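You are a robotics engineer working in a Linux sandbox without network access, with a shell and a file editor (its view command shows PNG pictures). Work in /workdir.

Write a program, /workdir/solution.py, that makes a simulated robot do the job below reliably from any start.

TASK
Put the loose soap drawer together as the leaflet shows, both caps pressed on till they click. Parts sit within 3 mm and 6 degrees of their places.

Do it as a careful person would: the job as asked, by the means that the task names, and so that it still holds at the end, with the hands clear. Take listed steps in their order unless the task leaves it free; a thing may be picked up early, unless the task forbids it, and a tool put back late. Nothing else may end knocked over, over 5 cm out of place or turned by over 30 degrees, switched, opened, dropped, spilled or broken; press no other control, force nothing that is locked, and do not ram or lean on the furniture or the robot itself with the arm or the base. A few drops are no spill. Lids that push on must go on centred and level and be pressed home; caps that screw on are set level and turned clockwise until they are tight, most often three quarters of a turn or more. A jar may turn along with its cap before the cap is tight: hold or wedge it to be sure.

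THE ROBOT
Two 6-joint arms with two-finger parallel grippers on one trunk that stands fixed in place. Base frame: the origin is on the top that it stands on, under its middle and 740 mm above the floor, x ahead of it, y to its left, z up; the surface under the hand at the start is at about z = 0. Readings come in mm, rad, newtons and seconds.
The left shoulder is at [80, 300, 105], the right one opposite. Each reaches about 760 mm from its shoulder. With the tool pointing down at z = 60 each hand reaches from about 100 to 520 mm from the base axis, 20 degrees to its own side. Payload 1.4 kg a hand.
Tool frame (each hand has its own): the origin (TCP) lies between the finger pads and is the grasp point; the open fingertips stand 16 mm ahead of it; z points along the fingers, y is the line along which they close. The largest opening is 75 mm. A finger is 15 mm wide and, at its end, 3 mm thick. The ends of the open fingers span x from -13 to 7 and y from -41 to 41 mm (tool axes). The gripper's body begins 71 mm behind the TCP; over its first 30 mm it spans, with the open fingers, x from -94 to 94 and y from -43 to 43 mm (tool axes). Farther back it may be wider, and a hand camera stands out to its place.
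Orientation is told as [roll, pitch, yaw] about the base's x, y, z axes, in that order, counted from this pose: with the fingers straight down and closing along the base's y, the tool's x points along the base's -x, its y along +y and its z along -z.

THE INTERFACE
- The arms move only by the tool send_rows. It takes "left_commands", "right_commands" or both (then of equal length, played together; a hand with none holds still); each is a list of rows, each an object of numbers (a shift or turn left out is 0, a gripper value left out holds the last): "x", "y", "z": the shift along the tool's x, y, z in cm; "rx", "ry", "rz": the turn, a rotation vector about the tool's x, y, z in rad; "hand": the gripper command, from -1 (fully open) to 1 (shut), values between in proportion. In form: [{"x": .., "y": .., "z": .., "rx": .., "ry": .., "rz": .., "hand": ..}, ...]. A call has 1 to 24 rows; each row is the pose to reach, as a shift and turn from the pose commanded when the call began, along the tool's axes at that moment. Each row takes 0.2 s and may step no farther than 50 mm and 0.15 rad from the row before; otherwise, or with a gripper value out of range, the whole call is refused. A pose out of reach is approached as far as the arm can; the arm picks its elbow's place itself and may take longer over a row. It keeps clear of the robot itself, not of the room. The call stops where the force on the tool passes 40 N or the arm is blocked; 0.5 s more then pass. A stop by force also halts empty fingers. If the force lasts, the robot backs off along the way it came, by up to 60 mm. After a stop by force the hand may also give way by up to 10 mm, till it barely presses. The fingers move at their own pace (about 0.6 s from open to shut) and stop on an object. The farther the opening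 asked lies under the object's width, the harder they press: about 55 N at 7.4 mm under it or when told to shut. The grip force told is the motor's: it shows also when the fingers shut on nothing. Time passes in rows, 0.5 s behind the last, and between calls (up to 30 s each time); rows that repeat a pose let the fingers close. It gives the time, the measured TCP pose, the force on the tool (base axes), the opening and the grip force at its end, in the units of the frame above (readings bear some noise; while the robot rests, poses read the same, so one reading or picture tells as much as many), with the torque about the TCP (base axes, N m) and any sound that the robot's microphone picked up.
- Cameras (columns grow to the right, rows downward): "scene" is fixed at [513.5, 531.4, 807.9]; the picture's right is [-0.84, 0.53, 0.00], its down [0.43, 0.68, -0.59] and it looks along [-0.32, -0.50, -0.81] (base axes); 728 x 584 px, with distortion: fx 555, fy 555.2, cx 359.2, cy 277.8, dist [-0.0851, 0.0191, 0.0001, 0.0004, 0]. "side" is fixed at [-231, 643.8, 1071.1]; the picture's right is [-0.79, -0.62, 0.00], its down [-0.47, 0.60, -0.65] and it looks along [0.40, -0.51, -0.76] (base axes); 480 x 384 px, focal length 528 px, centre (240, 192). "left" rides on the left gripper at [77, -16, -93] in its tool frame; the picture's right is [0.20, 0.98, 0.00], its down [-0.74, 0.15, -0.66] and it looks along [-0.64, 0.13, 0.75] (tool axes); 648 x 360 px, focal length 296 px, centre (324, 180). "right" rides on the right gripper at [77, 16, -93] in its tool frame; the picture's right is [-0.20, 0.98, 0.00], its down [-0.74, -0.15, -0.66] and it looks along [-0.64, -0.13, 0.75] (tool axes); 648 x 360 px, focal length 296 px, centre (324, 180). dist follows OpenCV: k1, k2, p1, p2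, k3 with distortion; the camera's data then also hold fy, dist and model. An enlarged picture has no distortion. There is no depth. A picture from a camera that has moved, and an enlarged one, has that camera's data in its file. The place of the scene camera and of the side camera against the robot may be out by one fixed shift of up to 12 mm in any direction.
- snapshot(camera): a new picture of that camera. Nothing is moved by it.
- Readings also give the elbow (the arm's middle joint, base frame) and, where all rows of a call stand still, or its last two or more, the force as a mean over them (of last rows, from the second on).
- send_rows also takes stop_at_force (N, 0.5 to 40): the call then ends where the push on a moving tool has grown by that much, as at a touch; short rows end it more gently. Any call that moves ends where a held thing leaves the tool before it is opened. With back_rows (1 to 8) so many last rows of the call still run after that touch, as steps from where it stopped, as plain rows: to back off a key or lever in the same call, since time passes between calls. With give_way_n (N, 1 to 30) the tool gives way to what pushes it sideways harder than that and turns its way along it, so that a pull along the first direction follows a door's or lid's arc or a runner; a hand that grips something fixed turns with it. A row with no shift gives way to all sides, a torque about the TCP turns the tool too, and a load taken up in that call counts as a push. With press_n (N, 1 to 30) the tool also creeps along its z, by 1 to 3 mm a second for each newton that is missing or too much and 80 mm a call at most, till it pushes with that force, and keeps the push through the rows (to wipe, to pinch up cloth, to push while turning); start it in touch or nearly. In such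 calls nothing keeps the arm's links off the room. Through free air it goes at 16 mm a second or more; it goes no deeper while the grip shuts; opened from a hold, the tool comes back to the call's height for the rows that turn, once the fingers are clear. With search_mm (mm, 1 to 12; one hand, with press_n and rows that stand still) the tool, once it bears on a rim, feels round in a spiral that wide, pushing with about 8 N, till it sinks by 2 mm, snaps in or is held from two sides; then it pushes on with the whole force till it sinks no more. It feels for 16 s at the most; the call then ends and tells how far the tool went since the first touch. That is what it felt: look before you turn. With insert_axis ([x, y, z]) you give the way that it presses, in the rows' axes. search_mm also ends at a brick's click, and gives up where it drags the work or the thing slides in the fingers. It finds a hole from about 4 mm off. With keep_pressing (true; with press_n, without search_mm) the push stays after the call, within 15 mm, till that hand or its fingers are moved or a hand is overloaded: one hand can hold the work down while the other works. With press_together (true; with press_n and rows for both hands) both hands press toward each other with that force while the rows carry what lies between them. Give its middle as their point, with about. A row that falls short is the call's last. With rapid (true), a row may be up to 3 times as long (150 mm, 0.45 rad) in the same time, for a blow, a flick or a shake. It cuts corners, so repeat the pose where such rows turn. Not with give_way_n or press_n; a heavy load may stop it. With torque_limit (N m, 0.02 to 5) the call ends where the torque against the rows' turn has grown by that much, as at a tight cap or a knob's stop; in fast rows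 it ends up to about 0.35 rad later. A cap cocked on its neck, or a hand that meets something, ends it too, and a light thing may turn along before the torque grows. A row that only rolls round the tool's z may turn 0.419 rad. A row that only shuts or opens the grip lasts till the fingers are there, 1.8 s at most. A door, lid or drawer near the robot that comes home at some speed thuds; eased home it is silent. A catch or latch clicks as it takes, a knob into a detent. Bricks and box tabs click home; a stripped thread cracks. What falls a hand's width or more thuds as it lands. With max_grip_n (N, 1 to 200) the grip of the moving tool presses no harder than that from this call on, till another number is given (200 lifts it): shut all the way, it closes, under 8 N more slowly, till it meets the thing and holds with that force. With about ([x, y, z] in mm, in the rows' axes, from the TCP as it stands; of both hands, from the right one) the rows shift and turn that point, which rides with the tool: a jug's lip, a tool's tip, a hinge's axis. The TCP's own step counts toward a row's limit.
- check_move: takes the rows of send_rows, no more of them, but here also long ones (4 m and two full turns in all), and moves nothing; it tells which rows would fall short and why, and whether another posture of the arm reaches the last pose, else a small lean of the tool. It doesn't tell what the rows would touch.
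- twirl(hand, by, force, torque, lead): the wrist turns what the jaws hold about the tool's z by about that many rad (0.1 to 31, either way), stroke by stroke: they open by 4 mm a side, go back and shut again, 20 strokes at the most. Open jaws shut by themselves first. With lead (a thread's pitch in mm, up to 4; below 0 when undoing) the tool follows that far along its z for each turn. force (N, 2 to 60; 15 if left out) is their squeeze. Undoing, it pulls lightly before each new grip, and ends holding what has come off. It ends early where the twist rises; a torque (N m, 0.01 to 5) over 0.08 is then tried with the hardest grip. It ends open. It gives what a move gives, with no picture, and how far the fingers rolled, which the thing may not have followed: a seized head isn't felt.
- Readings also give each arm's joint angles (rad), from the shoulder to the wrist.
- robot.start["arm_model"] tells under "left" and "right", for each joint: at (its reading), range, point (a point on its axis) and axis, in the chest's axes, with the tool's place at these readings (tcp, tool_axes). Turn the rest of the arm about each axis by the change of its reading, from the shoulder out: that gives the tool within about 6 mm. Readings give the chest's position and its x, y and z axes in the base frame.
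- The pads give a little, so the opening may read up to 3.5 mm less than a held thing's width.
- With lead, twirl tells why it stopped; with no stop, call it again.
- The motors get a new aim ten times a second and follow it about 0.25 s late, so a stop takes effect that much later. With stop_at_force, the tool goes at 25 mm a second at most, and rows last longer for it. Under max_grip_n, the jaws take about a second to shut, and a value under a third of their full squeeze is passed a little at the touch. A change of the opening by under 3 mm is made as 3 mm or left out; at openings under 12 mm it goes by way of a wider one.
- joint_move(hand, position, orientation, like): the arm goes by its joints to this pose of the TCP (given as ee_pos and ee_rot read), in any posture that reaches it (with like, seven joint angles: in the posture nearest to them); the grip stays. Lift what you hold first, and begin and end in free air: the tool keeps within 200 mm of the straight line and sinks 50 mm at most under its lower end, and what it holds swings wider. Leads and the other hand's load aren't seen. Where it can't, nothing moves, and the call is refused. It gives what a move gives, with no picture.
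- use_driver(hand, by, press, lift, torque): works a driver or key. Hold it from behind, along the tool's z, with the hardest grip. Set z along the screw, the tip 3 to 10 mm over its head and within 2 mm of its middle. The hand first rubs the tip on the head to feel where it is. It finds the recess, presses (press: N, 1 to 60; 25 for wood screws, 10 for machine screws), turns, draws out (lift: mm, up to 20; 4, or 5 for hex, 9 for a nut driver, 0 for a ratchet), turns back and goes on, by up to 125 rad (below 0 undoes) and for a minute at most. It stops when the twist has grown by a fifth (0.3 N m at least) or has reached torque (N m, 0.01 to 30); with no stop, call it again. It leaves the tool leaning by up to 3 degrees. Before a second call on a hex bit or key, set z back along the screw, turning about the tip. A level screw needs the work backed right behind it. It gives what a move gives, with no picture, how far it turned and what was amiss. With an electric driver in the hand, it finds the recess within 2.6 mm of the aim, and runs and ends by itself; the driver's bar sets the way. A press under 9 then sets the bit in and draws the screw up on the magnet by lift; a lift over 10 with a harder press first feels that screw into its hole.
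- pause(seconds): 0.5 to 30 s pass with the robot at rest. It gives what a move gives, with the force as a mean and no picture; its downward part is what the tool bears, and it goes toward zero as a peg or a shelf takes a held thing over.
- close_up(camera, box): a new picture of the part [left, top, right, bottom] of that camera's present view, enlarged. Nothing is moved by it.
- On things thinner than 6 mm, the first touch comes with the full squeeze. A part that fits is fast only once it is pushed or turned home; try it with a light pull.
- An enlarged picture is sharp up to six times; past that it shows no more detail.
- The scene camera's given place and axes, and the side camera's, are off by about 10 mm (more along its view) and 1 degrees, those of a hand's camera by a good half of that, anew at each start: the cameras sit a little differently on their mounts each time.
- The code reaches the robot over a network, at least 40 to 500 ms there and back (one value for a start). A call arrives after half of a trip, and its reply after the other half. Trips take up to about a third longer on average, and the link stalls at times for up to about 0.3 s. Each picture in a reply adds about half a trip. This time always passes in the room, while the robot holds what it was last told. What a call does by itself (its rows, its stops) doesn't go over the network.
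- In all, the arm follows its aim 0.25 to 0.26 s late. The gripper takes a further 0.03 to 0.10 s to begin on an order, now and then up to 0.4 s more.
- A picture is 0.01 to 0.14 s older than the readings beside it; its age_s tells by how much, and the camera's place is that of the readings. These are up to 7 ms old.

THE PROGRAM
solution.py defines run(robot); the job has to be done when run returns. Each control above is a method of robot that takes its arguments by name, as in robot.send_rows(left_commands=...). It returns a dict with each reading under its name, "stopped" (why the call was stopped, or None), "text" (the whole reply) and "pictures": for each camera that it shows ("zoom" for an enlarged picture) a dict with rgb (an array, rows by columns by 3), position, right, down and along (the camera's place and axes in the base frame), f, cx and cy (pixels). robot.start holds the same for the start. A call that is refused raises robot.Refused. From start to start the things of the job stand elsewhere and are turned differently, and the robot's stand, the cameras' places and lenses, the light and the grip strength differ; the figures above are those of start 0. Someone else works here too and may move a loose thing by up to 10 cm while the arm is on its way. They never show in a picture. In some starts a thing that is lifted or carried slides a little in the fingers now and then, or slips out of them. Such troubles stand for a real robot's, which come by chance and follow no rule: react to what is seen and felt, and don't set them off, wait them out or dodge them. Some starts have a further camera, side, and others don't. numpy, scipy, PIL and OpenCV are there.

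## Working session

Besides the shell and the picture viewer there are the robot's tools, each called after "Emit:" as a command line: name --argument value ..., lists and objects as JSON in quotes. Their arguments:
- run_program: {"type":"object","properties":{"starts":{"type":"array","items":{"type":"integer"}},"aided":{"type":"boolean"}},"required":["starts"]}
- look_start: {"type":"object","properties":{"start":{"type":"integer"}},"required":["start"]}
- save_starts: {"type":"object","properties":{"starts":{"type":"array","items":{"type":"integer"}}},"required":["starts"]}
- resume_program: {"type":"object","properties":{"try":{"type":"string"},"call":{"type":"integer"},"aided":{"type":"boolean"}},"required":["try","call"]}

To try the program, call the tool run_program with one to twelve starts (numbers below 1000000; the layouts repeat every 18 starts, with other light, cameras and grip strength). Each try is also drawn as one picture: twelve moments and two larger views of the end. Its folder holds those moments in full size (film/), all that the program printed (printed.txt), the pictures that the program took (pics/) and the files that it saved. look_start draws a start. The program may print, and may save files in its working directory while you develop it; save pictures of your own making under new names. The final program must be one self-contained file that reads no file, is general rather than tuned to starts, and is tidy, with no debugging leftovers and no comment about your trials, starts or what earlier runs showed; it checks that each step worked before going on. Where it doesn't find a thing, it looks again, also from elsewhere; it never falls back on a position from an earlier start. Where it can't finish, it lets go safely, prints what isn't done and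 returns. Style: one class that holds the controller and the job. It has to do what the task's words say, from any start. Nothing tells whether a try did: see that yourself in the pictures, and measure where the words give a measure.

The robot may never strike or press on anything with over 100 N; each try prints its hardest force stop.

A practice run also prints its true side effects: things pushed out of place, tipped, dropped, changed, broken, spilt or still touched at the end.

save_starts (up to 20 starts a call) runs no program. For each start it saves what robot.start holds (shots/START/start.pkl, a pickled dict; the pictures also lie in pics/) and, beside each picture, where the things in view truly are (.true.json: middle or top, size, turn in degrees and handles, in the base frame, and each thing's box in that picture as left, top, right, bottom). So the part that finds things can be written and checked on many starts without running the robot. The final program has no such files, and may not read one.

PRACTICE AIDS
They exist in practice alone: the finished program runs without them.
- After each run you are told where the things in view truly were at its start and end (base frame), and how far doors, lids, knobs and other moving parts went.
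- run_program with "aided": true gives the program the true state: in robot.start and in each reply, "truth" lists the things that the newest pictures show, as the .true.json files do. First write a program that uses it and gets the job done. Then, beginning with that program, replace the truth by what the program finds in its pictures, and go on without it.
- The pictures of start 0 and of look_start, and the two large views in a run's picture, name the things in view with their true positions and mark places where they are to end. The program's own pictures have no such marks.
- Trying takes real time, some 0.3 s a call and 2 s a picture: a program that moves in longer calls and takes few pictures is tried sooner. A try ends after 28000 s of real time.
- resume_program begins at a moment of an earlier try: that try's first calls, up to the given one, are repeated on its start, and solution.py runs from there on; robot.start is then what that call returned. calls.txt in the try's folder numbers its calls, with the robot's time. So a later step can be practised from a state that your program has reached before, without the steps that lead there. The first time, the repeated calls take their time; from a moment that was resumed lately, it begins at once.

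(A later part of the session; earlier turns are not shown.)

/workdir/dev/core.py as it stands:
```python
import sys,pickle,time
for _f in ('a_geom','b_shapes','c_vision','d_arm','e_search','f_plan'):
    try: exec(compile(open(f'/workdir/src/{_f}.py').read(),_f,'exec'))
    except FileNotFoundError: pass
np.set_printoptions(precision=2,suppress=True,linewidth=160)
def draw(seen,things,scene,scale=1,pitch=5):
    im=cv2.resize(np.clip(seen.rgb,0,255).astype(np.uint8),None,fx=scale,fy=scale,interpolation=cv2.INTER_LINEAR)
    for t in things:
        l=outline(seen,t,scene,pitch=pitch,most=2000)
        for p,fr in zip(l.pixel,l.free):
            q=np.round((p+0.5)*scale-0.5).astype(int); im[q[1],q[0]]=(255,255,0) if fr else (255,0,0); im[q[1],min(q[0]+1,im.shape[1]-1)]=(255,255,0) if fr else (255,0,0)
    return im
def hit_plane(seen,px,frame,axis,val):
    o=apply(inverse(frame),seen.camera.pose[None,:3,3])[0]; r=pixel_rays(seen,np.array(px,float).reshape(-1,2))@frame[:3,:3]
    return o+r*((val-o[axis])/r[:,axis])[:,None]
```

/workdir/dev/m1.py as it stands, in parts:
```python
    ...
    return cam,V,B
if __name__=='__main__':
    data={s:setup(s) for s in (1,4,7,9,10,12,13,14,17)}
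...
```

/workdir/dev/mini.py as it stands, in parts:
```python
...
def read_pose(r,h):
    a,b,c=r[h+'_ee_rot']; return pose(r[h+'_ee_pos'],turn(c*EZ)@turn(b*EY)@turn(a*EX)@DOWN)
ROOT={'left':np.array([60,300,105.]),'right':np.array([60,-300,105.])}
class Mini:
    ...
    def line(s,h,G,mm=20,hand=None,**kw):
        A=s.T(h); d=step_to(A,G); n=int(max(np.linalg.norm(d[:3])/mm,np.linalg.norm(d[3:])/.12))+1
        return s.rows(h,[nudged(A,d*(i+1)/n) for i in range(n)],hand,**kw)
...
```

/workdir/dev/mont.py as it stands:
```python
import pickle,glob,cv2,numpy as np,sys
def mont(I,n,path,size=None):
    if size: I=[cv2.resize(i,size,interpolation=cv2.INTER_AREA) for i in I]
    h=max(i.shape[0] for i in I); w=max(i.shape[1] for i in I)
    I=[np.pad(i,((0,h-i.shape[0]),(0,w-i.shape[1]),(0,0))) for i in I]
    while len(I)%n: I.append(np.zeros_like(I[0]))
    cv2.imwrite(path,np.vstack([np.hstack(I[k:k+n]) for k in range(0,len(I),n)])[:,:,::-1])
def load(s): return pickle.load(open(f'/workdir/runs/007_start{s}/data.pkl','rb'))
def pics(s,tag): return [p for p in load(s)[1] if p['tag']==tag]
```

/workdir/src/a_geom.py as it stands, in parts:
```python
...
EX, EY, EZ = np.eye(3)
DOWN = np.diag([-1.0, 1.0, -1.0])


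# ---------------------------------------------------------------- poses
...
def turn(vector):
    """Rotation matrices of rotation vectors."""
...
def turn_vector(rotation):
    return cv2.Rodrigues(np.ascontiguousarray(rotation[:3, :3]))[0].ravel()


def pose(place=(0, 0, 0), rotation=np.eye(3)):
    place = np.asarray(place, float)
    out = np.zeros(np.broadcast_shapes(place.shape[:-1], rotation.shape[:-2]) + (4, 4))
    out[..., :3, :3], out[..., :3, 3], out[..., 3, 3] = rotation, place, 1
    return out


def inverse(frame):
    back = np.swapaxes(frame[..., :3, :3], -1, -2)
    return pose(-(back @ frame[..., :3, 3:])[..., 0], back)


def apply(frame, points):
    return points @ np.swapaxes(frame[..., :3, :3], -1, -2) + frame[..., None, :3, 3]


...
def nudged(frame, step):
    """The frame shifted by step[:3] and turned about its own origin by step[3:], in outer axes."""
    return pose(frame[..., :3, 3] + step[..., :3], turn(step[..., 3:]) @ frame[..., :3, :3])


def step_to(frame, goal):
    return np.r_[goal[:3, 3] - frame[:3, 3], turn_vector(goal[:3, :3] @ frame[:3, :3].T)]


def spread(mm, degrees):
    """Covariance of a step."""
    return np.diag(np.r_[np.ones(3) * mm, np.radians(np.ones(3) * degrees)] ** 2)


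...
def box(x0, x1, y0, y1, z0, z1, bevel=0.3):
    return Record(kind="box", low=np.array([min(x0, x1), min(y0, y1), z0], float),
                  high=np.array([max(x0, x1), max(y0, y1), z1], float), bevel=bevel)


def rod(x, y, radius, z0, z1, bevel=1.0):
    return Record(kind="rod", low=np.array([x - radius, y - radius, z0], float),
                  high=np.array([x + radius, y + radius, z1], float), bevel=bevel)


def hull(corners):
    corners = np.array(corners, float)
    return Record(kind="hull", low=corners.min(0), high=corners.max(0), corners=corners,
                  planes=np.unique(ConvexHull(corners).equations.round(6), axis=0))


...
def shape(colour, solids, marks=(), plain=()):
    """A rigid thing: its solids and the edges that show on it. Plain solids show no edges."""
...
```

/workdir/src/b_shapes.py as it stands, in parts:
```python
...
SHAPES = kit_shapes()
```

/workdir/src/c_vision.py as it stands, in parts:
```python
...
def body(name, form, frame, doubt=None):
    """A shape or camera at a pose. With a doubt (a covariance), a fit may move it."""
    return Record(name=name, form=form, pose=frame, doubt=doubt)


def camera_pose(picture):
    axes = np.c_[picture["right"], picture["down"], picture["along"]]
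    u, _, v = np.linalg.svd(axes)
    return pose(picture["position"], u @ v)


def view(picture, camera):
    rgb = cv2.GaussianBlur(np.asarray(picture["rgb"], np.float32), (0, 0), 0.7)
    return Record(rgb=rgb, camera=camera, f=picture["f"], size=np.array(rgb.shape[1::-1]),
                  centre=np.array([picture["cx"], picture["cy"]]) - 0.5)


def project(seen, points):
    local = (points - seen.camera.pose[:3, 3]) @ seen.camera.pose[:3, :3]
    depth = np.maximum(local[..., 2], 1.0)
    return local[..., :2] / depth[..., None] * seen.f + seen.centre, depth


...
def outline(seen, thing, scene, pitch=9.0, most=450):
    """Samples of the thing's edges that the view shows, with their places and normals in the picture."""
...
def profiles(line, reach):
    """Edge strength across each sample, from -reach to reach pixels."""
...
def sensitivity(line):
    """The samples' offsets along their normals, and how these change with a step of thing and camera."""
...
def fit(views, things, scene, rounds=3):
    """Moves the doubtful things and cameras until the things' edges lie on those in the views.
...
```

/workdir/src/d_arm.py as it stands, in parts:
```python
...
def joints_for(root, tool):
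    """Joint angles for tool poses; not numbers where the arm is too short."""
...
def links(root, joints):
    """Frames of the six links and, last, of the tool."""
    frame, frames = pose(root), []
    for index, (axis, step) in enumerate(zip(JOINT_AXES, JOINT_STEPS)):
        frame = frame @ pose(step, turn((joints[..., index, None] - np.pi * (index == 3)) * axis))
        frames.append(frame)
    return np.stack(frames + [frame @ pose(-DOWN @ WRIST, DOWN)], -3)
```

```bash
cd /workdir/dev; python -c "
from mont import *
I=[]
for s in (4,9,10):
    T,ps=pickle.load(open(f'../runs/008_start{s}/data.pkl','rb'))
    print([p['tag'] for p in ps if len(p['tag'])==1],len(ps))
    I+=[p['rgb'] for p in ps if len(p['tag'])==1][1::2]
I=[(255*(i/255.)**0.6).astype(np.uint8) for i in I]
mont(I,6,'../v/a.png',(330,265))
"
```

```text
['y', 'y', 'y', 'y', 'x', 'x', 'x', 'x', 'z', 'z', 'z', 'z'] 64
['y', 'y', 'y', 'y', 'x', 'x', 'x', 'x', 'z', 'z', 'z', 'z'] 64
['y', 'y', 'y', 'y', 'x', 'x', 'x', 'x', 'z', 'z', 'z', 'z'] 64
```

View /workdir/v/a.png

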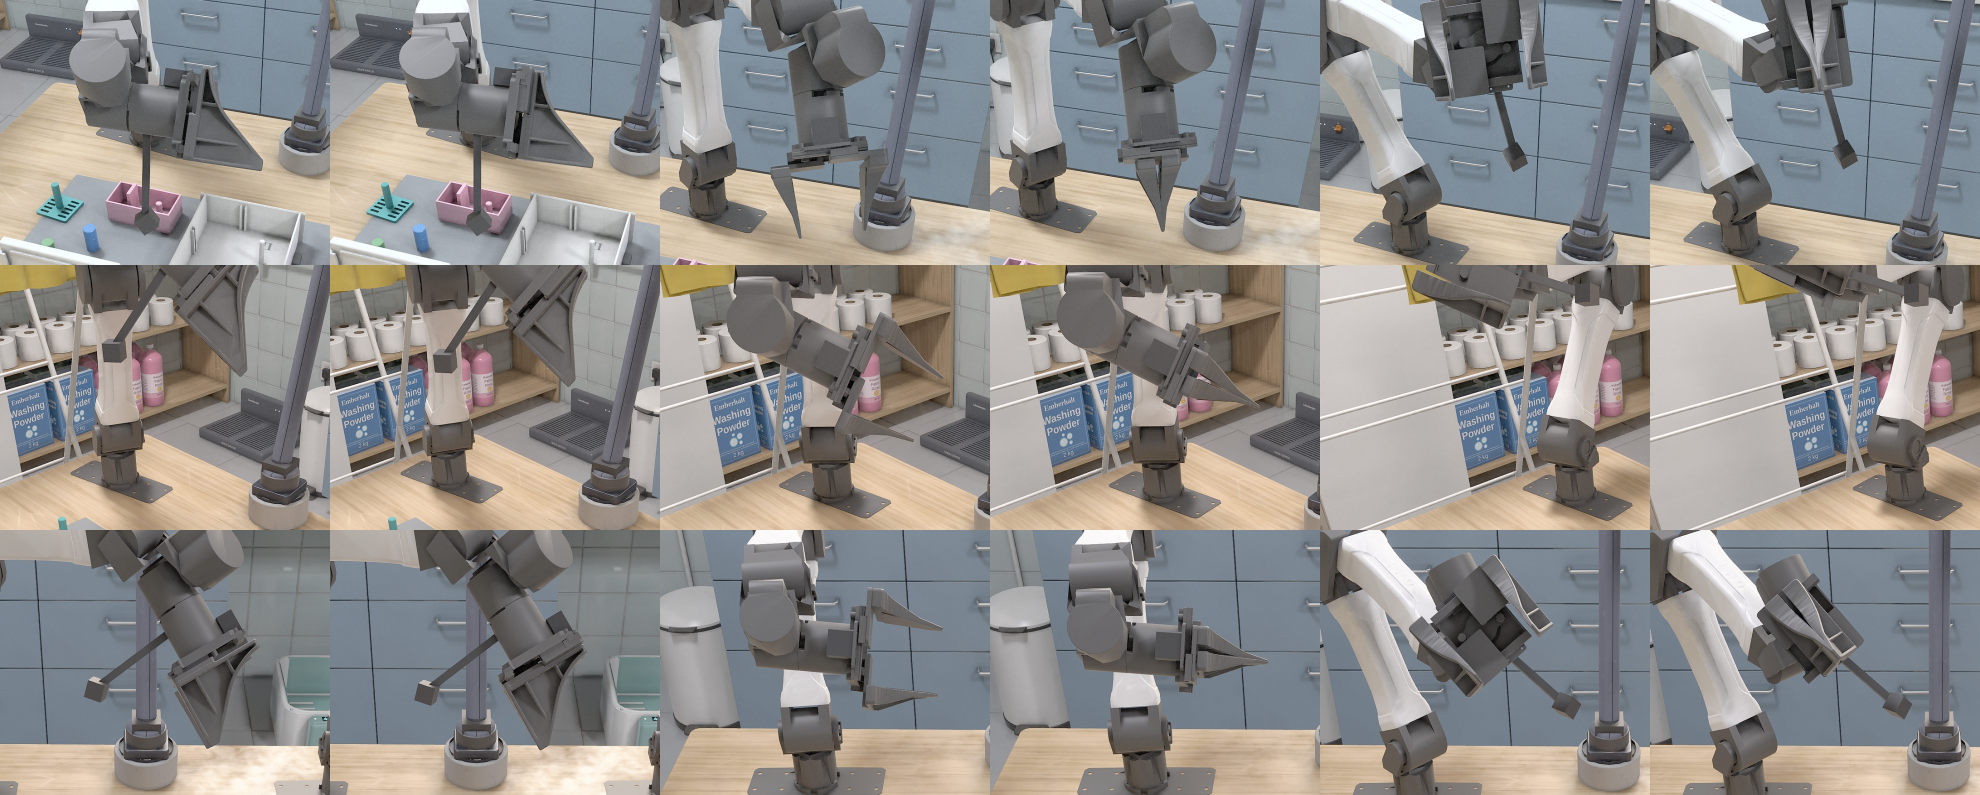

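```bash
cd /workdir/dev; cat > rect.py <<'EOF'
from mini import *
from mont import mont
def rect(p,T,ua,va,off,ur,vr,sc,step=10,gam=.55):
    u,v=np.meshgrid(np.arange(ur[0]*sc,ur[1]*sc)/sc,np.arange(vr[0]*sc,vr[1]*sc)/sc)
    P=u[...,None]*ua+v[...,None]*va+off; s=view(p,body('c',None,camera_pose(p)))
    px=project(s,apply(T,P.reshape(-1,3)))[0].reshape(*u.shape,2).astype(np.float32)
    im=cv2.remap(p['rgb'],px,None,cv2.INTER_CUBIC); im=(255*(im/255.)**gam).astype(np.uint8); o=im.copy()
    for a in range(-300,300,step):
        x=int((a-ur[0])*sc); y=int((a-vr[0])*sc)
        cv2.line(o,(x,0),(x,5000),(255,255,0),1); cv2.line(o,(0,y),(5000,y),(255,255,0),1)
    im=cv2.addWeighted(im,.7,o,.3,0)
    for a in range(-300,300,step*2):
        x=int((a-ur[0])*sc); y=int((a-vr[0])*sc)
        cv2.putText(im,str(a),(x+1,10),0,.38,(255,0,0),1); cv2.putText(im,str(a),(0,y-2),0,.38,(255,0,0),1)
    return im
def get(s,tag): return [p for p in pickle.load(open(f'../runs/008_start{s}/data.pkl','rb'))[1] if p['tag']==tag]
if __name__=='__main__':
    I=[]
    p=get(4,'y')[3]; I.append(rect(p,read_pose(p['r'],'right'),EX,EZ,0*EY,(-150,120),(-270,40),2.4))
    p=get(10,'x')[1]; I.append(rect(p,read_pose(p['r'],'right'),EY,EZ,-44*EX,(-100,100),(-270,40),2.4))
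    p=get(10,'z')[1]; I.append(rect(p,read_pose(p['r'],'right'),EY,EX,-75*EZ,(-100,100),(-150,130),2.4))
    cv2.imwrite('../v/a.png',np.hstack([np.pad(i,((0,750-i.shape[0]),(0,4),(0,0))) for i in I])[:,:,::-1])
EOF
python rect.py
```

```text
(no output)
```

View /workdir/v/a.png

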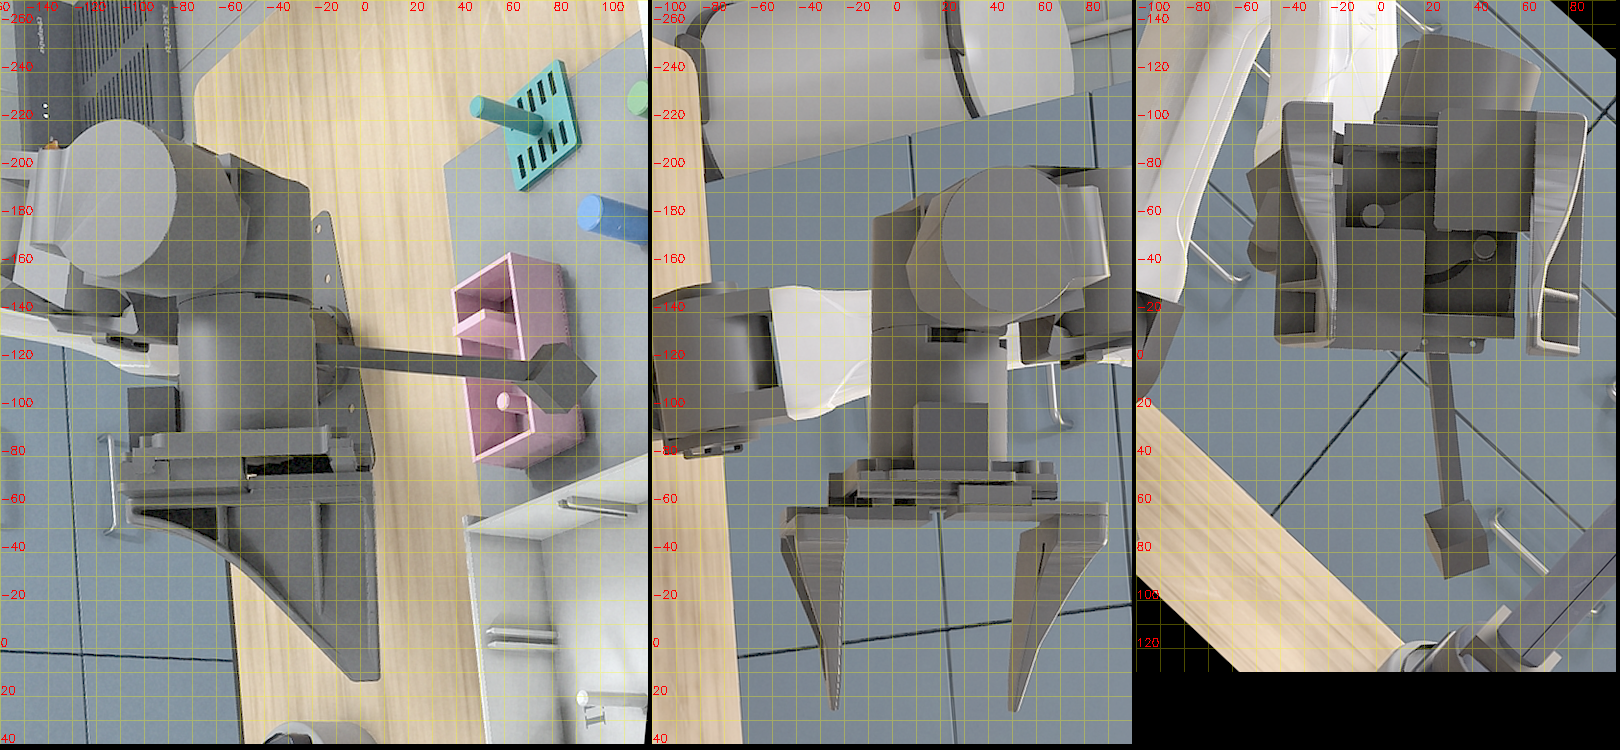

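```bash
cd /workdir/dev; cat > t.py <<'EOF'
from rect import *
I=[]
p=get(4,'y')[2]; I.append(rect(p,read_pose(p['r'],'right'),EX,EZ,0*EY,(-105,15),(-85,35),5.5,5))
p=get(10,'x')[2]; I.append(rect(p,read_pose(p['r'],'right'),EY,EZ,-20*EX,(-20,55),(-85,35),5.5,5))
p=get(4,'x')[2]; I.append(rect(p,read_pose(p['r'],'right'),EY,EZ,-20*EX,(-45,35),(-85,35),5.5,5))
cv2.imwrite('../v/a.png',np.hstack([np.pad(i,((0,0),(0,4),(0,0))) for i in I])[:,:,::-1])
print([p['r']['right_width'] for p in get(4,'right')[:6]])
EOF
python t.py
```

```text
[75.0, 75.0, 38.0, 56.1, 18.9, 0.0]
```

View /workdir/v/a.png

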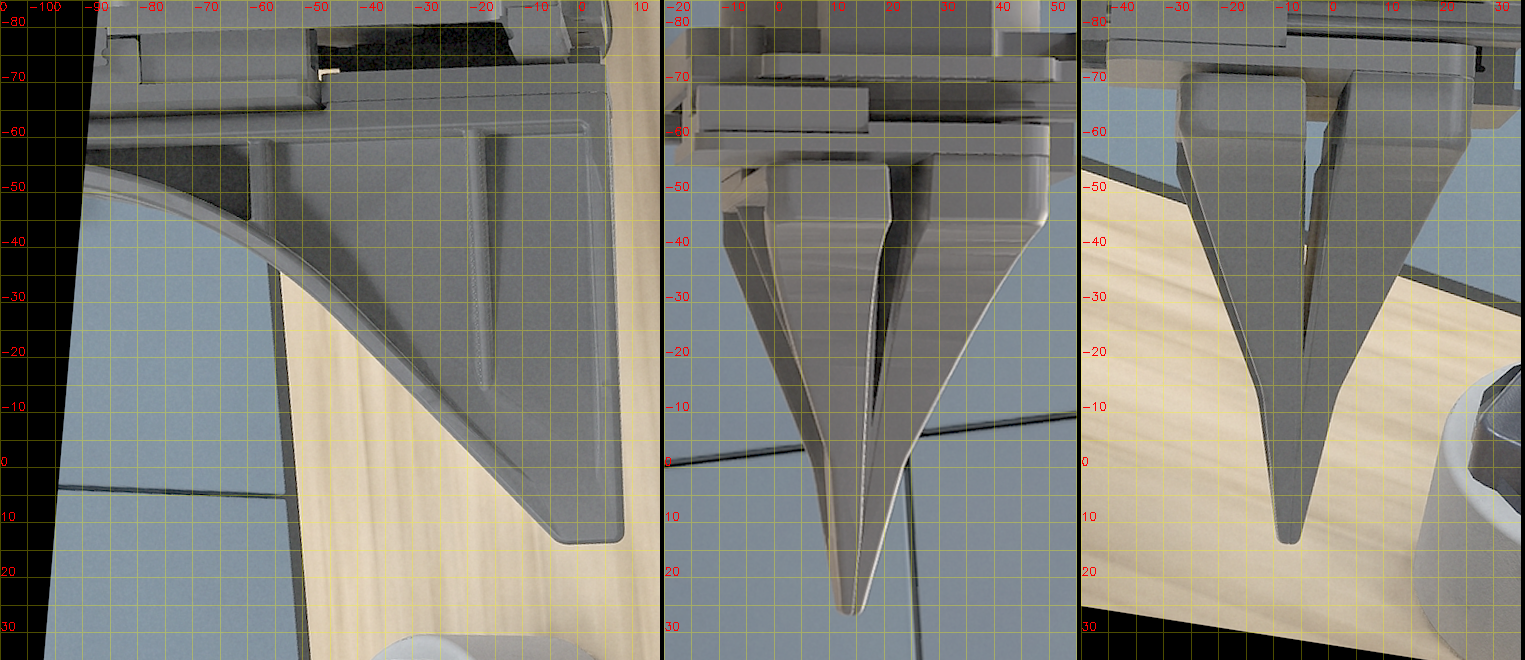

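```bash
cd /workdir; cat >> src/c_vision.py <<'EOF'


def search(views, mover, things, scene):
    """Tries steps of the mover all over its doubt and takes the one that puts most samples on edges."""
    lines = [outline(seen, thing, scene, most=200) for seen in views for thing in things
             if mover is thing or mover is seen.camera]
    lines, root = [line for line in lines if len(line.index) > 2], np.linalg.cholesky(mover.doubt)
    if not lines:
        return
    for line in lines:
        line.rate = next(rate for owner, rate in sensitivity(line)[1] if owner is mover) @ root
        line.span = np.linalg.norm(line.rate, axis=1).mean()
        line.reach = int(min(3 * line.span, 120)) + 3
        line.table = profiles(line, line.reach)[1].astype(np.float32)
    rates = np.vstack([line.rate / line.span for line in lines])
    _, gain, axes = np.linalg.svd(rates / np.sqrt(len(rates)), full_matrices=False)
    steps = CHANCE.normal(size=(7000, 6)) * 1.2
    for width in (0.2, 0.14, 0.1, 0.06, 0.03):
        total = -0.004 * len(rates) * (steps ** 2).sum(1)
        for line in lines:
            size = 2 * int(width * line.span / 2 + 0.5) + 1
            table = cv2.blur(cv2.dilate(line.table, np.ones((1, size))), (size, 1))
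            at = np.clip(steps @ line.rate.T + line.reach + 0.5, 0, 2 * line.reach).astype(int)
            total += table.ravel()[at + np.arange(len(table)) * table.shape[1]].sum(1)
        best = steps[np.argsort(-total)[:40]]
        scatter = CHANCE.normal(size=(40, 40, 6)) * np.minimum(0.4 * width / gain, 0.5) @ axes
        steps = np.vstack([best, (best[:, None] + scatter).reshape(-1, 6)])
    mover.pose = nudged(mover.pose, root @ best[0])
EOF
python - <<'EOF'
s=open('/workdir/src/a_geom.py').read()
s=s.replace("DOWN = np.diag([-1.0, 1.0, -1.0])\n","DOWN = np.diag([-1.0, 1.0, -1.0])\nCHANCE = np.random.default_rng(0)\n")
open('/workdir/src/a_geom.py','w').write(s)
EOF
cat >> src/b_shapes.py <<'EOF'


# ---------------------------------------------------------------- the gripper, in its tool frame

def finger(side):
    """A finger whose pad lies in the plane y = 0: its tip, its middle and its root."""
    def piece(*levels):
        return hull([(x, side * y, z) for z, back, inner, outer in levels for x in (back, 7) for y in (inner, outer)])
    tip, knee, flare, root = (16, -5, 0, 2), (-11, -32.5, 0, 7), (-34, -57, 0, 16.5), (-53, -96, 0, 25)
    return shape("black", [piece(tip, knee), piece(knee, flare), piece(flare, root),
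                           box(-97, 7, 0, side * 26, -71, -53)])


def palm(side):
    """The gripper's body, with the camera on the given side."""
    stalk = hull([(x, y + dy, z + dz) for x, y, z in ((-20, 0, -122), (66, 17 * side, -106))
                  for dy in (-5, 5) for dz in (-5, 5)])
    return shape("black", [box(-97, 7, -43, 43, -88, -66), rod(-44, 0, 29, -195, -88, 0), box(-94, -70, -16, 16, -108, -88),
                           stalk, box(66, 100, 17 * side - 14, 17 * side + 14, -118, -86)])


FINGERS = {side: finger(side) for side in (1, -1)}
PALMS = {"left": palm(-1), "right": palm(1)}
EOF
cd dev; cat > cal0.py <<'EOF'
from mini import *
from mont import mont
NAMES={'drawer front panel':'front panel'}
def truth_scene(truth):
    T={NAMES.get(t['name'],t['name']):t for t in truth}; t=T['soap drawer']; D=pose([*t['centre'][:2],12],turn(EZ*np.radians(t['yaw']+90)))
    B={n:body(n,SHAPES[n],D) for n in ('drawer','board','clips')}
    for n,t in T.items():
        if n in SHAPES and t['tilt']==0:
            S=SHAPES[n]; R=turn(EZ*np.radians(t['yaw']+90)); B[n]=body(n,S,pose(np.array(t['centre'])-R@S.middle,R)); B[n].pose[2,3]=t['foot_top_z'][0]
    return B
def fingers(T,w): return [body('f',FINGERS[s],T@pose([0,s*w/2,0])) for s in (1,-1)]
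if __name__=='__main__':
  res={}
  for s in (4,9,10):
    truth,ps=pickle.load(open(f'../runs/008_start{s}/data.pkl','rb')); B=truth_scene(truth); I=[]; V=[]
    for p in ps:
        h=p['tag']
        if len(h)==1: continue
        C0=camera_pose(p); T=read_pose(p['r'],h); cam=body('c',None,C0.copy(),spread(8,2.5)); v=view(p,cam); sc=list(B.values()); t0=time.time()
        F=lambda: fingers(cam.pose@inverse(C0)@T,p['r'][h+'_width'])
        search([v],cam,sc,sc+F()); cam.doubt=spread(4,1); fit([v],sc,sc+F(),4); v.h=h; v.C0=C0; v.T=T; v.r=p['r']; v.F=F()
        V.append(v)
        d=inverse(C0)@cam.pose
        if s==4: print(h,round(cam.score,2),cam.count,d[:3,3].round(1),np.degrees(turn_vector(d)).round(1),round(time.time()-t0,2))
        I.append(draw(v,sc+F(),sc+F(),pitch=3))
    print([round(v.camera.score,2) for v in V])
    if s==4: mont(I[:9],3,'../v/a.png')
    for v in V: v.rgb=v.rgb.astype(np.uint8)
    res[s]=(B,V)
  pickle.dump(res,open('cal.pkl','wb'))
EOF
python cal0.py | tail -32
```

```text
right 0.8 582 [-5.6  3.2 -9.4] [ 1.3  1.6 -1. ] 0.23
right 0.77 832 [-7.3 -2.  -8.8] [-1.   0.5 -2.9] 0.28
right 0.68 627 [-7.8 -3.3 -5.6] [-2.3  1.4 -0.9] 0.22
left 0.8 687 [10.9 -2.4  0.4] [ 2.4 -0.4 -2.4] 0.29
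left 0.8 598 [17.8 -5.7 23.9] [-1.6 -0.6  4.9] 0.21
left 0.8 635 [10.8 -0.9 22.6] [-2.1  1.8  3.6] 0.24
left 0.78 876 [  1.5 -18.2   7.3] [-0.6 -3.8 -2.6] 0.28
left 0.8 600 [ 12.7 -12.5   0.6] [ 2.6 -2.7 -1.4] 0.24
left 0.83 661 [13.3 -6.3  1.5] [ 3.  -1.6 -1.5] 0.28
left 0.8 783 [22.5 -2.5 12.6] [1.8 0.7 4.3] 0.28
left 0.8 576 [-2.3  2.3 11. ] [-0.7  3.3  1.6] 0.21
left 0.83 598 [ 20.1 -10.2  -1.4] [ 4.1 -1.3  0.5] 0.28
left 0.79 850 [  1.2 -18.9   4.8] [-0.6 -3.7 -2.6] 0.3
left 0.85 602 [2.3 1.9 5.9] [ 1.3  2.6 -0.2] 0.25
left 0.84 562 [-0.6  2.1 20.7] [-1.5  3.4  1.5] 0.25
left 0.79 844 [6.3 3.6 5.4] [2.4 2.  0.5] 0.31
left 0.83 648 [21.1 -2.9  4.6] [ 3.9 -1.1  1.6] 0.23
left 0.84 740 [13.7  1.1 13.8] [0.7 2.6 3.1] 0.26
left 0.79 897 [  3.7 -17.2   4.3] [-0.  -4.2 -1.7] 0.28
left 0.8 529 [ 4.6 -4.2 16.6] [-1.8  2.3  2.9] 0.2
left 0.8 719 [11.4 -1.  20.3] [-1.   2.6  3.6] 0.23
left 0.8 592 [-5.2  0.1  2.4] [ 0.4  2.6 -0.3] 0.23
left 0.81 877 [  3.5 -18.6   4.8] [-0.3 -3.8 -2.6] 0.34
left 0.8 821 [  5.2 -18.7   9.2] [ 0.1 -5.2  0. ] 0.31
left 0.82 587 [ 13.  -12.2   3.1] [ 2.6 -3.  -1.4] 0.27
left 0.84 652 [ 13.8 -14.    0.4] [ 2.5 -3.4 -1. ] 0.27
left 0.83 555 [ 0.4 -2.9 17. ] [-1.6  3.   1.7] 0.2
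left 0.8 574 [9.  1.5 7.9] [ 2.   2.6 -0.4] 0.24
left 0.83 772 [  5.7 -18.1   2.1] [ 0.9 -3.6 -2.4] 0.28
[np.float64(0.76), np.float64(0.79), np.float64(0.78), np.float64(0.76), np.float64(0.8), np.float64(0.78), np.float64(0.83), np.float64(0.82), np.float64(0.77), np.float64(0.78), np.float64(0.84), np.float64(0.84), np.float64(0.8), np.float64(0.79), np.float64(0.76), np.float64(0.77), np.float64(0.71), np.float64(0.77), np.float64(0.83), np.float64(0.78), np.float64(0.8), np.float64(0.72), np.float64(0.82), np.float64(0.8), np.float64(0.77), np.float64(0.68), np.float64(0.8), np.float64(0.8), np.float64(0.8), np.float64(0.78), np.float64(0.8), np.float64(0.83), np.float64(0.8), np.float64(0.8), np.float64(0.83), np.float64(0.79), np.float64(0.85), np.float64(0.84), np.float64(0.79), np.float64(0.83), np.float64(0.84), np.float64(0.79), np.float64(0.8), np.float64(0.8), np.float64(0.8), np.float64(0.81), np.float64(0.8), np.float64(0.82), np.float64(0.84), np.float64(0.83), np.float64(0.8), np.float64(0.83)]
[np.float64(0.82), np.float64(0.77), np.float64(0.8), np.float64(0.83), np.float64(0.86), np.float64(0.86), np.float64(0.79), np.float64(0.84), np.float64(0.81), np.float64(0.79), np.float64(0.76), np.float64(0.82), np.float64(0.84), np.float64(0.82), np.float64(0.85), np.float64(0.84), np.float64(0.81), np.float64(0.78), np.float64(0.79), np.float64(0.8), np.float64(0.81), np.float64(0.78), np.float64(0.75), np.float64(0.88), np.float64(0.84), np.float64(0.75), np.float64(0.76), np.float64(0.8), np.float64(0.84), np.float64(0.8), np.float64(0.89), np.float64(0.79), np.float64(0.8), np.float64(0.82), np.float64(0.86), np.float64(0.83), np.float64(0.81), np.float64(0.87), np.float64(0.83), np.float64(0.85), np.float64(0.8), np.float64(0.82), np.float64(0.83), np.float64(0.84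), np.float64(0.81), np.float64(0.79), np.float64(0.82), np.float64(0.77), np.float64(0.84), np.float64(0.88), np.float64(0.78), np.float64(0.76)]
[np.float64(0.84), np.float64(0.82), np.float64(0.86), np.float64(0.86), np.float64(0.84), np.float64(0.84), np.float64(0.82), np.float64(0.88), np.float64(0.81), np.float64(0.87), np.float64(0.87), np.float64(0.86), np.float64(0.88), np.float64(0.84), np.float64(0.83), np.float64(0.84), np.float64(0.8), np.float64(0.86), np.float64(0.81), np.float64(0.85), np.float64(0.83), np.float64(0.85), np.float64(0.81), np.float64(0.86), np.float64(0.85), np.float64(0.84), np.float64(0.84), np.float64(0.82), np.float64(0.83), np.float64(0.85), np.float64(0.83), np.float64(0.81), np.float64(0.87), np.float64(0.85), np.float64(0.86), np.float64(0.85), np.float64(0.85), np.float64(0.84), np.float64(0.84), np.float64(0.84), np.float64(0.83), np.float64(0.86), np.float64(0.87), np.float64(0.85), np.float64(0.84), np.float64(0.85), np.float64(0.84), np.float64(0.88), np.float64(0.85), np.float64(0.88), np.float64(0.84), np.float64(0.83)]
```

View /workdir/v/a.png

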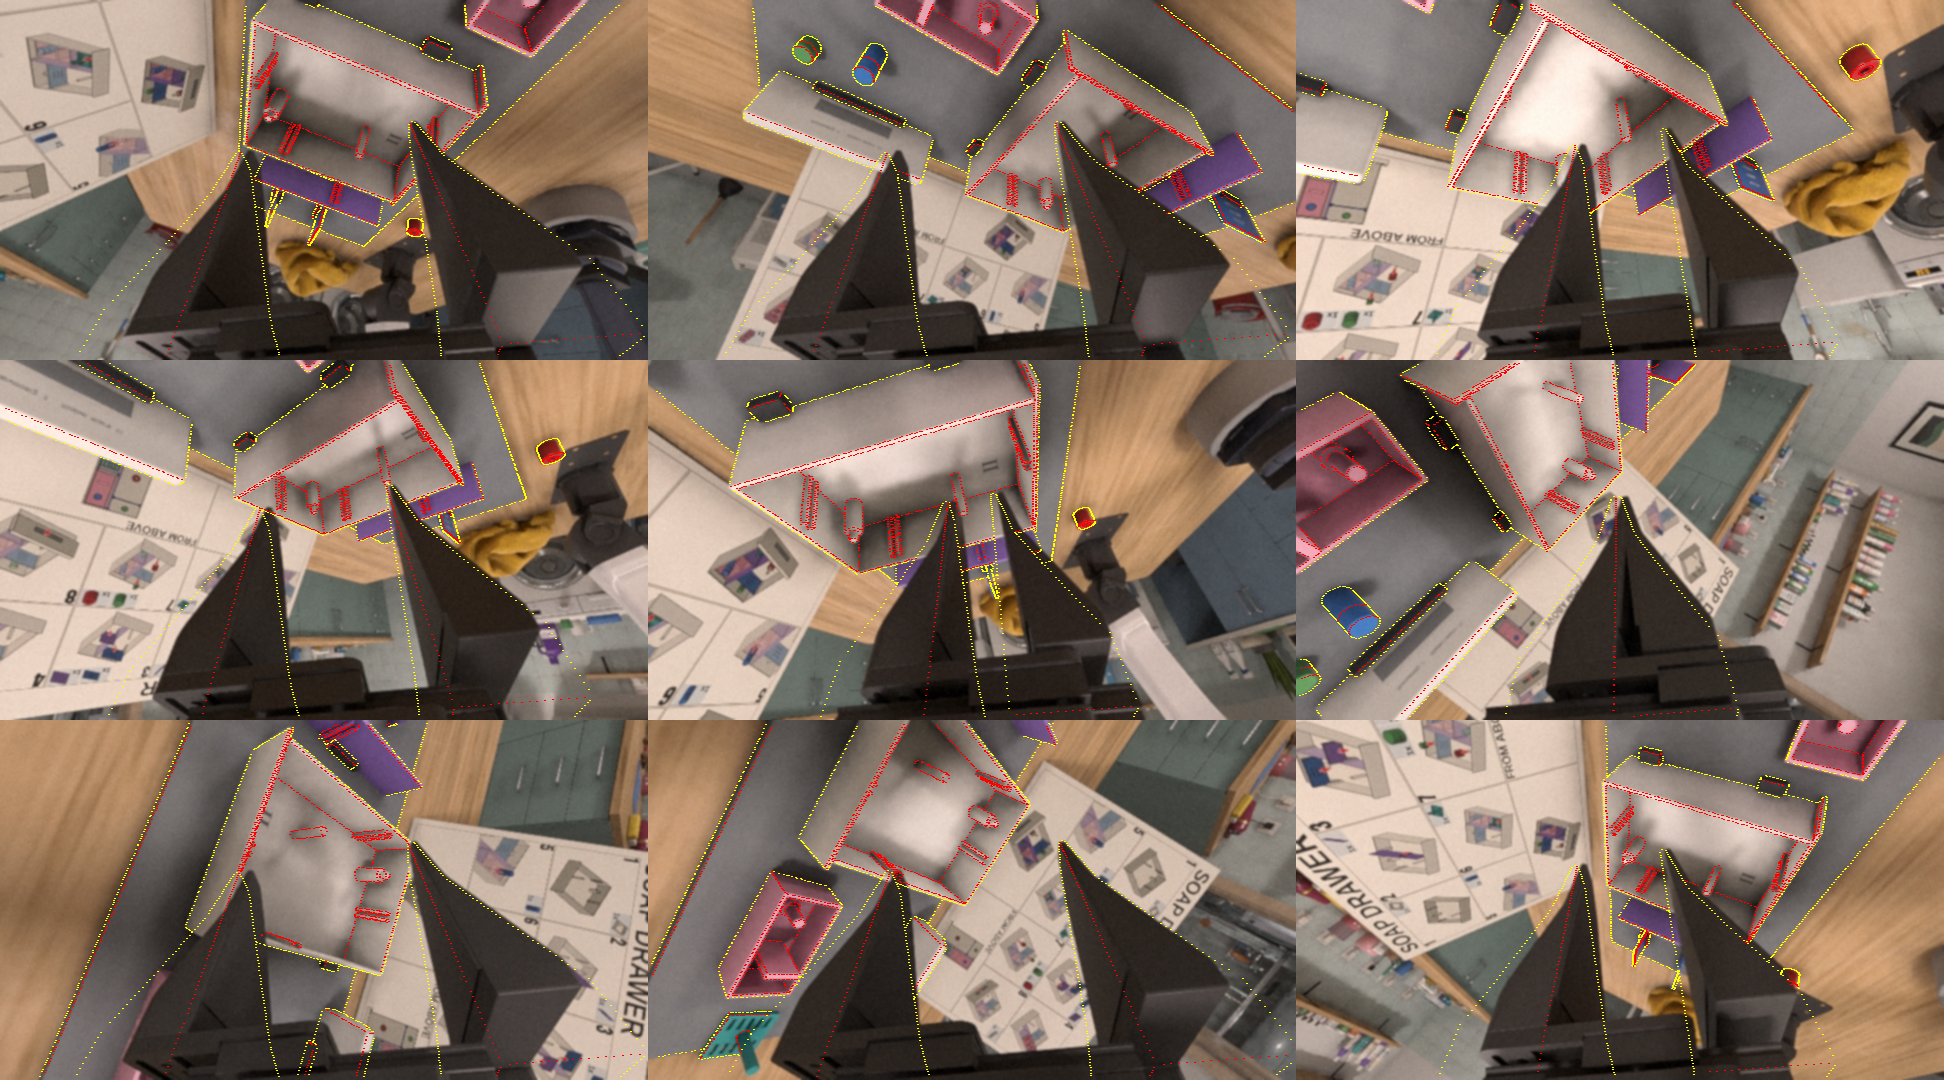

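```bash
cd /workdir/dev; cat > cal1.py <<'EOF'
from mini import *
from scipy.optimize import least_squares
res=pickle.load(open('cal.pkl','rb'))
def torques(h,u):
    F=links(ROOT[h],u); ax=np.einsum('...jab,jb->...ja',F[...,:6,:3,:3],JOINT_AXES)
    com=[(F[...,1,:3,3]+F[...,2,:3,3])/2,(F[...,2,:3,3]+F[...,3,:3,3])/2,F[...,3,:3,3],F[...,4,:3,3],apply(F[...,6,:,:],np.array([[-40,0,-95.]]))[...,0,:]]
    t=np.zeros(u.shape)
    for c,m,k in zip(com,(1.2,.9,.4,.4,.9),(1,2,3,4,5)):
        t[...,:k+1]+=(np.cross(c[...,None,:]-F[...,:k+1,:3,3],-EZ*m*9.81e-3)*ax[...,:k+1,:]).sum(-1)
    return t
if __name__=='__main__':
  for s,(B,V) in res.items():
    for h in ('right','left'):
        W=[v for v in V if v.h==h]; U=np.array([joints_for(ROOT[h],v.T) for v in W]); M=np.array([inverse(v.T)@v.C0 for v in W]); C=np.array([v.camera.pose for v in W]); tq=torques(h,U)
        dirn=np.sign(np.diff(np.vstack([[0,-0.3,0.9,1.2,0,0.],U]),axis=0))
        for mode in (0,1,2,3):
            def f(x):
                d=x[:6]+(mode>0)*x[15:21]*tq+(mode>1)*x[21:27]*np.tanh(tq/.05)+(mode>2)*x[27:33]*dirn
                P=links(ROOT[h],U+np.radians(d))[:,-1]@M@pose(x[6:9],turn(np.radians(x[9:12])))
                G=B['drawer'].pose; G=nudged(G,np.r_[x[12:14],0,0,0,np.radians(x[14])])@inverse(G)
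                e=np.array([step_to(a@pose([0,0,200]),G@b@pose([0,0,200])) for a,b in zip(P,C)]); e[:,3:]=np.degrees(e[:,3:])
                f.e=e
                return np.r_[(e/[1,1,1,.2,.2,.2]).ravel(),x/np.r_[[3]*6,[6]*3,[1]*3,.5,.5,.4,[2]*18]]
            x=least_squares(f,np.zeros(33),loss='soft_l1').x; f(x)
            print(s,h,mode,'rms',np.sqrt((f.e**2).mean(0)),*(['\n   off',x[:6],'mount',x[6:12],'dr',x[12:15],'\n   k',x[15:21],'sg',x[21:27],'dir',x[27:]] if mode==3 else []))
EOF
python cal1.py
```

```text
4 right 0 rms [0.82 0.97 1.23 0.23 0.26 0.26]
4 right 1 rms [0.67 1.05 1.08 0.2  0.21 0.25]
4 right 2 rms [0.68 0.98 1.09 0.18 0.21 0.23]
4 right 3 rms [0.63 0.73 1.01 0.15 0.2  0.2 ] 
   off [ 0.51  0.28 -1.69  0.4  -1.57  2.05] mount [-3.6   0.82 -9.45 -0.6   0.2   0.  ] dr [-0.08 -0.22  0.67] 
   k [ 0.    0.04  0.35  0.11 -0.52  0.04] sg [-0.    0.12 -0.69  0.25  0.14  0.22] dir [-0.08 -0.02  0.02 -0.11 -0.1  -0.15]
4 left 0 rms [1.36 0.9  1.03 0.19 0.29 0.29]
4 left 1 rms [1.01 0.93 0.98 0.21 0.23 0.27]
4 left 2 rms [0.99 0.91 0.98 0.21 0.23 0.26]
4 left 3 rms [0.86 0.84 0.98 0.17 0.19 0.21] 
   off [ 1.35  0.89 -1.51  3.68 -0.35 -1.11] mount [ 5.16 -6.77  7.57 -0.3   0.02 -0.14] dr [-3.65  0.88  1.21] 
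   k [ 0.   -0.02  0.2   0.22  0.25  0.04] sg [-0.    0.39 -0.63  0.25 -0.13  0.13] dir [-0.13 -0.    0.02 -0.07 -0.19 -0.14]
9 right 0 rms [1.35 1.15 1.74 0.19 0.21 0.18]
9 right 1 rms [1.43 1.08 1.5  0.2  0.22 0.18]
9 right 2 rms [1.39 1.1  1.5  0.2  0.22 0.18]
9 right 3 rms [1.26 0.91 1.39 0.15 0.22 0.13] 
   off [ 0.1  -0.51  2.13 -5.61  0.4  -3.86] mount [-3.7   0.91 -0.3   0.02 -0.32  0.34] dr [15.04  0.64  0.75] 
   k [ 0.    0.1  -0.39 -0.19  0.32 -0.02] sg [ 0.   -0.22  0.83  0.99  0.01 -0.17] dir [-0.12 -0.05  0.02 -0.12 -0.1  -0.11]
9 left 0 rms [0.8  0.57 0.72 0.13 0.22 0.18]
9 left 1 rms [0.92 0.75 0.4  0.1  0.19 0.17]
9 left 2 rms [0.9  0.74 0.4  0.11 0.19 0.14]
9 left 3 rms [0.84 0.64 0.39 0.1  0.19 0.1 ] 
   off [-0.49 -1.06  2.08 -5.07  0.73  0.9 ] mount [ 0.77  1.12 -2.9  -1.18 -0.23 -0.47] dr [12.22 -0.48 -0.02] 
   k [-0.    0.06 -0.22  0.14 -0.08  0.01] sg [-0.   -0.45  0.82  0.13  0.01  0.33] dir [-0.07  0.01 -0.02 -0.04 -0.05 -0.07]
10 right 0 rms [0.98 0.74 1.16 0.21 0.23 0.25]
10 right 1 rms [1.02 0.71 1.14 0.17 0.2  0.22]
10 right 2 rms [0.98 0.7  1.11 0.18 0.18 0.19]
10 right 3 rms [0.91 0.6  1.06 0.17 0.16 0.13] 
   off [ 1.11 -0.47  0.75 -1.61 -0.28  2.52] mount [-3.2  -0.55 -0.48 -0.15  0.12 -0.06] dr [3.19 0.6  1.33] 
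   k [ 0.    0.07 -0.08  0.21 -0.06 -0.01] sg [-0.   -0.21  0.33 -0.9   0.14  0.25] dir [-0.07 -0.03  0.05 -0.04 -0.1  -0.18]
10 left 0 rms [0.9  0.5  0.96 0.12 0.24 0.21]
10 left 1 rms [0.86 0.53 0.89 0.1  0.24 0.2 ]
10 left 2 rms [0.83 0.47 0.85 0.11 0.23 0.19]
10 left 3 rms [0.88 0.46 0.83 0.11 0.17 0.14] 
   off [ 0.05 -0.4   1.6  -0.83 -0.87  0.74] mount [ 0.37 -4.73  1.95  0.02  0.7   0.4 ] dr [ 0.86 -0.45 -0.47] 
   k [ 0.    0.04 -0.23  0.33 -0.36 -0.03] sg [-0.   -0.18  0.66 -0.47  0.17  0.16] dir [-0.04 -0.08 -0.03 -0.08 -0.07 -0.12]
```

```bash
cd /workdir/dev; cat > cal2.py <<'EOF'
from cal1 import *
for s,(B,V) in res.items():
    for v in V: v.rgb=v.rgb.astype(np.float32); v.camera.doubt=spread(3,1)
    sc=list(B.values()); mv=[b for n,b in B.items() if n not in('drawer','board','clips')]
    for b in mv: b.doubt=spread([1,1,.1],[.1,.1,.7])
    fit(V[::2],sc,sc,2)
    for b in mv: b.doubt=None
    for v in V: fit([v],sc,sc+v.F,2)
    for h in ('right','left'):
        W=[v for v in V if v.h==h]; U=np.array([joints_for(ROOT[h],v.T) for v in W]); M=np.array([inverse(v.T)@v.C0 for v in W]); C=np.array([v.camera.pose for v in W]); tq=torques(h,U)
        dirn=np.sign(np.diff(np.vstack([[0,-0.3,0.9,1.2,0,0.],U]),axis=0))
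        for mode in (0,1,2,3):
            def f(x):
                d=x[:6]+(mode>0)*x[18:24]*dirn+(mode>1)*x[24:30]*tq+(mode>2)*x[30:36]*(U-U.mean(0))
                P=links(ROOT[h],U+np.radians(d))[:,-1]@M@pose(x[6:9],turn(np.radians(x[9:12])))
                G=pose(ROOT[h]); G=nudged(G,np.r_[x[12:15],np.radians(x[15:18])*[1,1,0]])@inverse(G)
                e=np.array([step_to(G@a@pose([0,0,200]),b@pose([0,0,200])) for a,b in zip(P,C)]); e[:,3:]=np.degrees(e[:,3:])
                f.e=e
                return np.r_[(e/[.5,.5,.5,.15,.15,.15]).ravel(),x/np.r_[[3]*6,[6]*3,[1]*3,[10]*3,[1]*3,[1]*18]]
            x=least_squares(f,np.zeros(36)).x; f(x)
            print(s,h,mode,'rms',np.sqrt((f.e**2).mean(0)),*(['\n   off',x[:6],'mount',x[6:12],'base',x[12:17],'\n   dir',x[18:24],'k',x[24:30],'gain',x[30:]] if mode==3 else ['base',x[12:17]]))
    for v in V: v.rgb=v.rgb.astype(np.uint8)
pickle.dump(res,open('cal.pkl','wb'))
EOF
python cal2.py
```

```text
4 right 0 rms [0.6  0.66 0.46 0.14 0.23 0.2 ] base [ 0.57  3.5  -0.87 -0.72 -0.67]
4 right 1 rms [0.47 0.49 0.37 0.11 0.18 0.13] base [-0.13  3.53 -2.18 -0.44 -0.88]
4 right 2 rms [0.48 0.47 0.33 0.09 0.15 0.12] base [ 0.3   3.67 -0.67 -0.17 -1.14]
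4 right 3 rms [0.48 0.45 0.32 0.09 0.15 0.11] 
   off [-0.17  0.02  0.3   0.49 -0.96  1.73] mount [-3.7   1.25 -9.8  -0.6   0.15  0.19] base [ 0.85  4.05 -0.48 -0.18 -1.09] 
   dir [-0.13 -0.03  0.   -0.07 -0.12 -0.18] k [0.   0.09 0.04 0.13 0.32 0.52] gain [ 0.29 -0.18  0.02 -0.18 -0.13 -0.06]
4 left 0 rms [0.7  0.61 0.49 0.14 0.2  0.22] base [18.72  3.85 -5.29  0.54 -0.22]
4 left 1 rms [0.54 0.5  0.41 0.1  0.15 0.14] base [18.    3.96 -6.49  0.31 -0.36]
4 left 2 rms [0.58 0.44 0.39 0.08 0.13 0.12] base [17.92  4.18 -4.52  0.06 -0.62]
4 left 3 rms [0.54 0.46 0.38 0.07 0.12 0.1 ] 
   off [-0.41  0.29 -0.42  4.15 -0.68 -0.76] mount [ 4.88 -3.92  4.32 -0.18  0.05 -0.31] base [18.33  3.76 -4.13  0.13 -0.53] 
   dir [-0.15 -0.02  0.04 -0.06 -0.15 -0.15] k [-0.    0.04  0.02  0.27  0.52  0.12] gain [ 0.22 -0.26 -0.18 -0.07  0.09 -0.05]
9 right 0 rms [1.28 0.69 0.57 0.14 0.19 0.15] base [-22.53  -1.97   4.49  -0.84  -0.31]
9 right 1 rms [1.18 0.54 0.51 0.12 0.19 0.1 ] base [-23.09  -1.9    4.17  -0.7   -0.45]
9 right 2 rms [1.14 0.49 0.47 0.1  0.18 0.08] base [-21.66  -1.     4.1   -0.44  -0.72]
9 right 3 rms [1.07 0.5  0.39 0.1  0.19 0.08] 
   off [-0.61  1.01 -0.57 -4.57  0.93 -4.18] mount [-4.1  -1.24  3.21  0.03 -0.34  0.54] base [-20.45  -0.02   2.2   -0.52  -0.6 ] 
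   dir [-0.11 -0.03  0.01 -0.05 -0.06 -0.13] k [-0.   -0.1   0.18 -0.31  1.41  0.06] gain [ 0.24  1.08 -0.37 -0.46  0.48  0.01]
9 left 0 rms [0.75 0.6  0.42 0.14 0.2  0.17] base [-15.04   3.75  -0.6    0.01  -0.03]
9 left 1 rms [0.64 0.32 0.46 0.1  0.21 0.11] base [-15.43   3.8   -0.42  -0.05  -0.13]
9 left 2 rms [0.62 0.32 0.36 0.08 0.17 0.1 ] base [-14.81   3.15   1.23  -0.33  -0.47]
9 left 3 rms [0.62 0.31 0.36 0.08 0.17 0.09] 
   off [-0.59 -1.18  1.51 -4.78  0.79  0.9 ] mount [ 0.18 -1.22  0.24 -1.13 -0.17 -0.46] base [-14.41   2.72   1.55  -0.26  -0.34] 
   dir [-0.1  -0.02 -0.   -0.01 -0.08 -0.08] k [ 0.    0.12 -0.08  0.39  0.58  0.42] gain [ 0.16 -0.4   0.    0.06  0.08 -0.04]
10 right 0 rms [0.8  0.76 0.43 0.16 0.21 0.23] base [-11.47   2.64   1.72  -0.68  -0.14]
10 right 1 rms [0.64 0.59 0.33 0.14 0.18 0.12] base [-12.15   2.24   1.19  -0.51  -0.32]
10 right 2 rms [0.61 0.55 0.3  0.12 0.16 0.11] base [-12.1    2.22   2.44  -0.08  -0.73]
10 right 3 rms [0.54 0.54 0.31 0.12 0.15 0.11] 
   off [-0.2  -0.08 -0.11 -2.88  0.13  2.13] mount [-4.25 -2.7   2.71 -0.1   0.3  -0.04] base [-12.06   1.97   3.35  -0.14  -0.67] 
   dir [-0.13 -0.03  0.   -0.05 -0.12 -0.17] k [0.   0.1  0.06 0.59 1.48 0.25] gain [ 0.13 -0.34  0.25  0.45  0.34 -0.05]
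10 left 0 rms [0.61 0.54 0.42 0.1  0.23 0.21] base [-3.3   1.54 -1.76  0.35 -0.42]
10 left 1 rms [0.54 0.37 0.39 0.08 0.18 0.11] base [-4.01  2.42 -1.57  0.29 -0.58]
10 left 2 rms [0.5  0.34 0.35 0.07 0.15 0.1 ] base [-3.4   2.16  0.01 -0.03 -0.97]
10 left 3 rms [0.49 0.34 0.33 0.07 0.16 0.09] 
   off [ 0.33  0.42  0.29 -1.12 -1.17  1.2 ] mount [ 0.76 -6.32  4.47  0.04  0.6   0.39] base [-3.37  2.2   0.47 -0.05 -0.99] 
   dir [-0.1  -0.05 -0.01 -0.04 -0.07 -0.1 ] k [-0.    0.05  0.02  0.37  0.2   0.4 ] gain [ 0.03  0.12  0.12  0.13 -0.37 -0.06]
```

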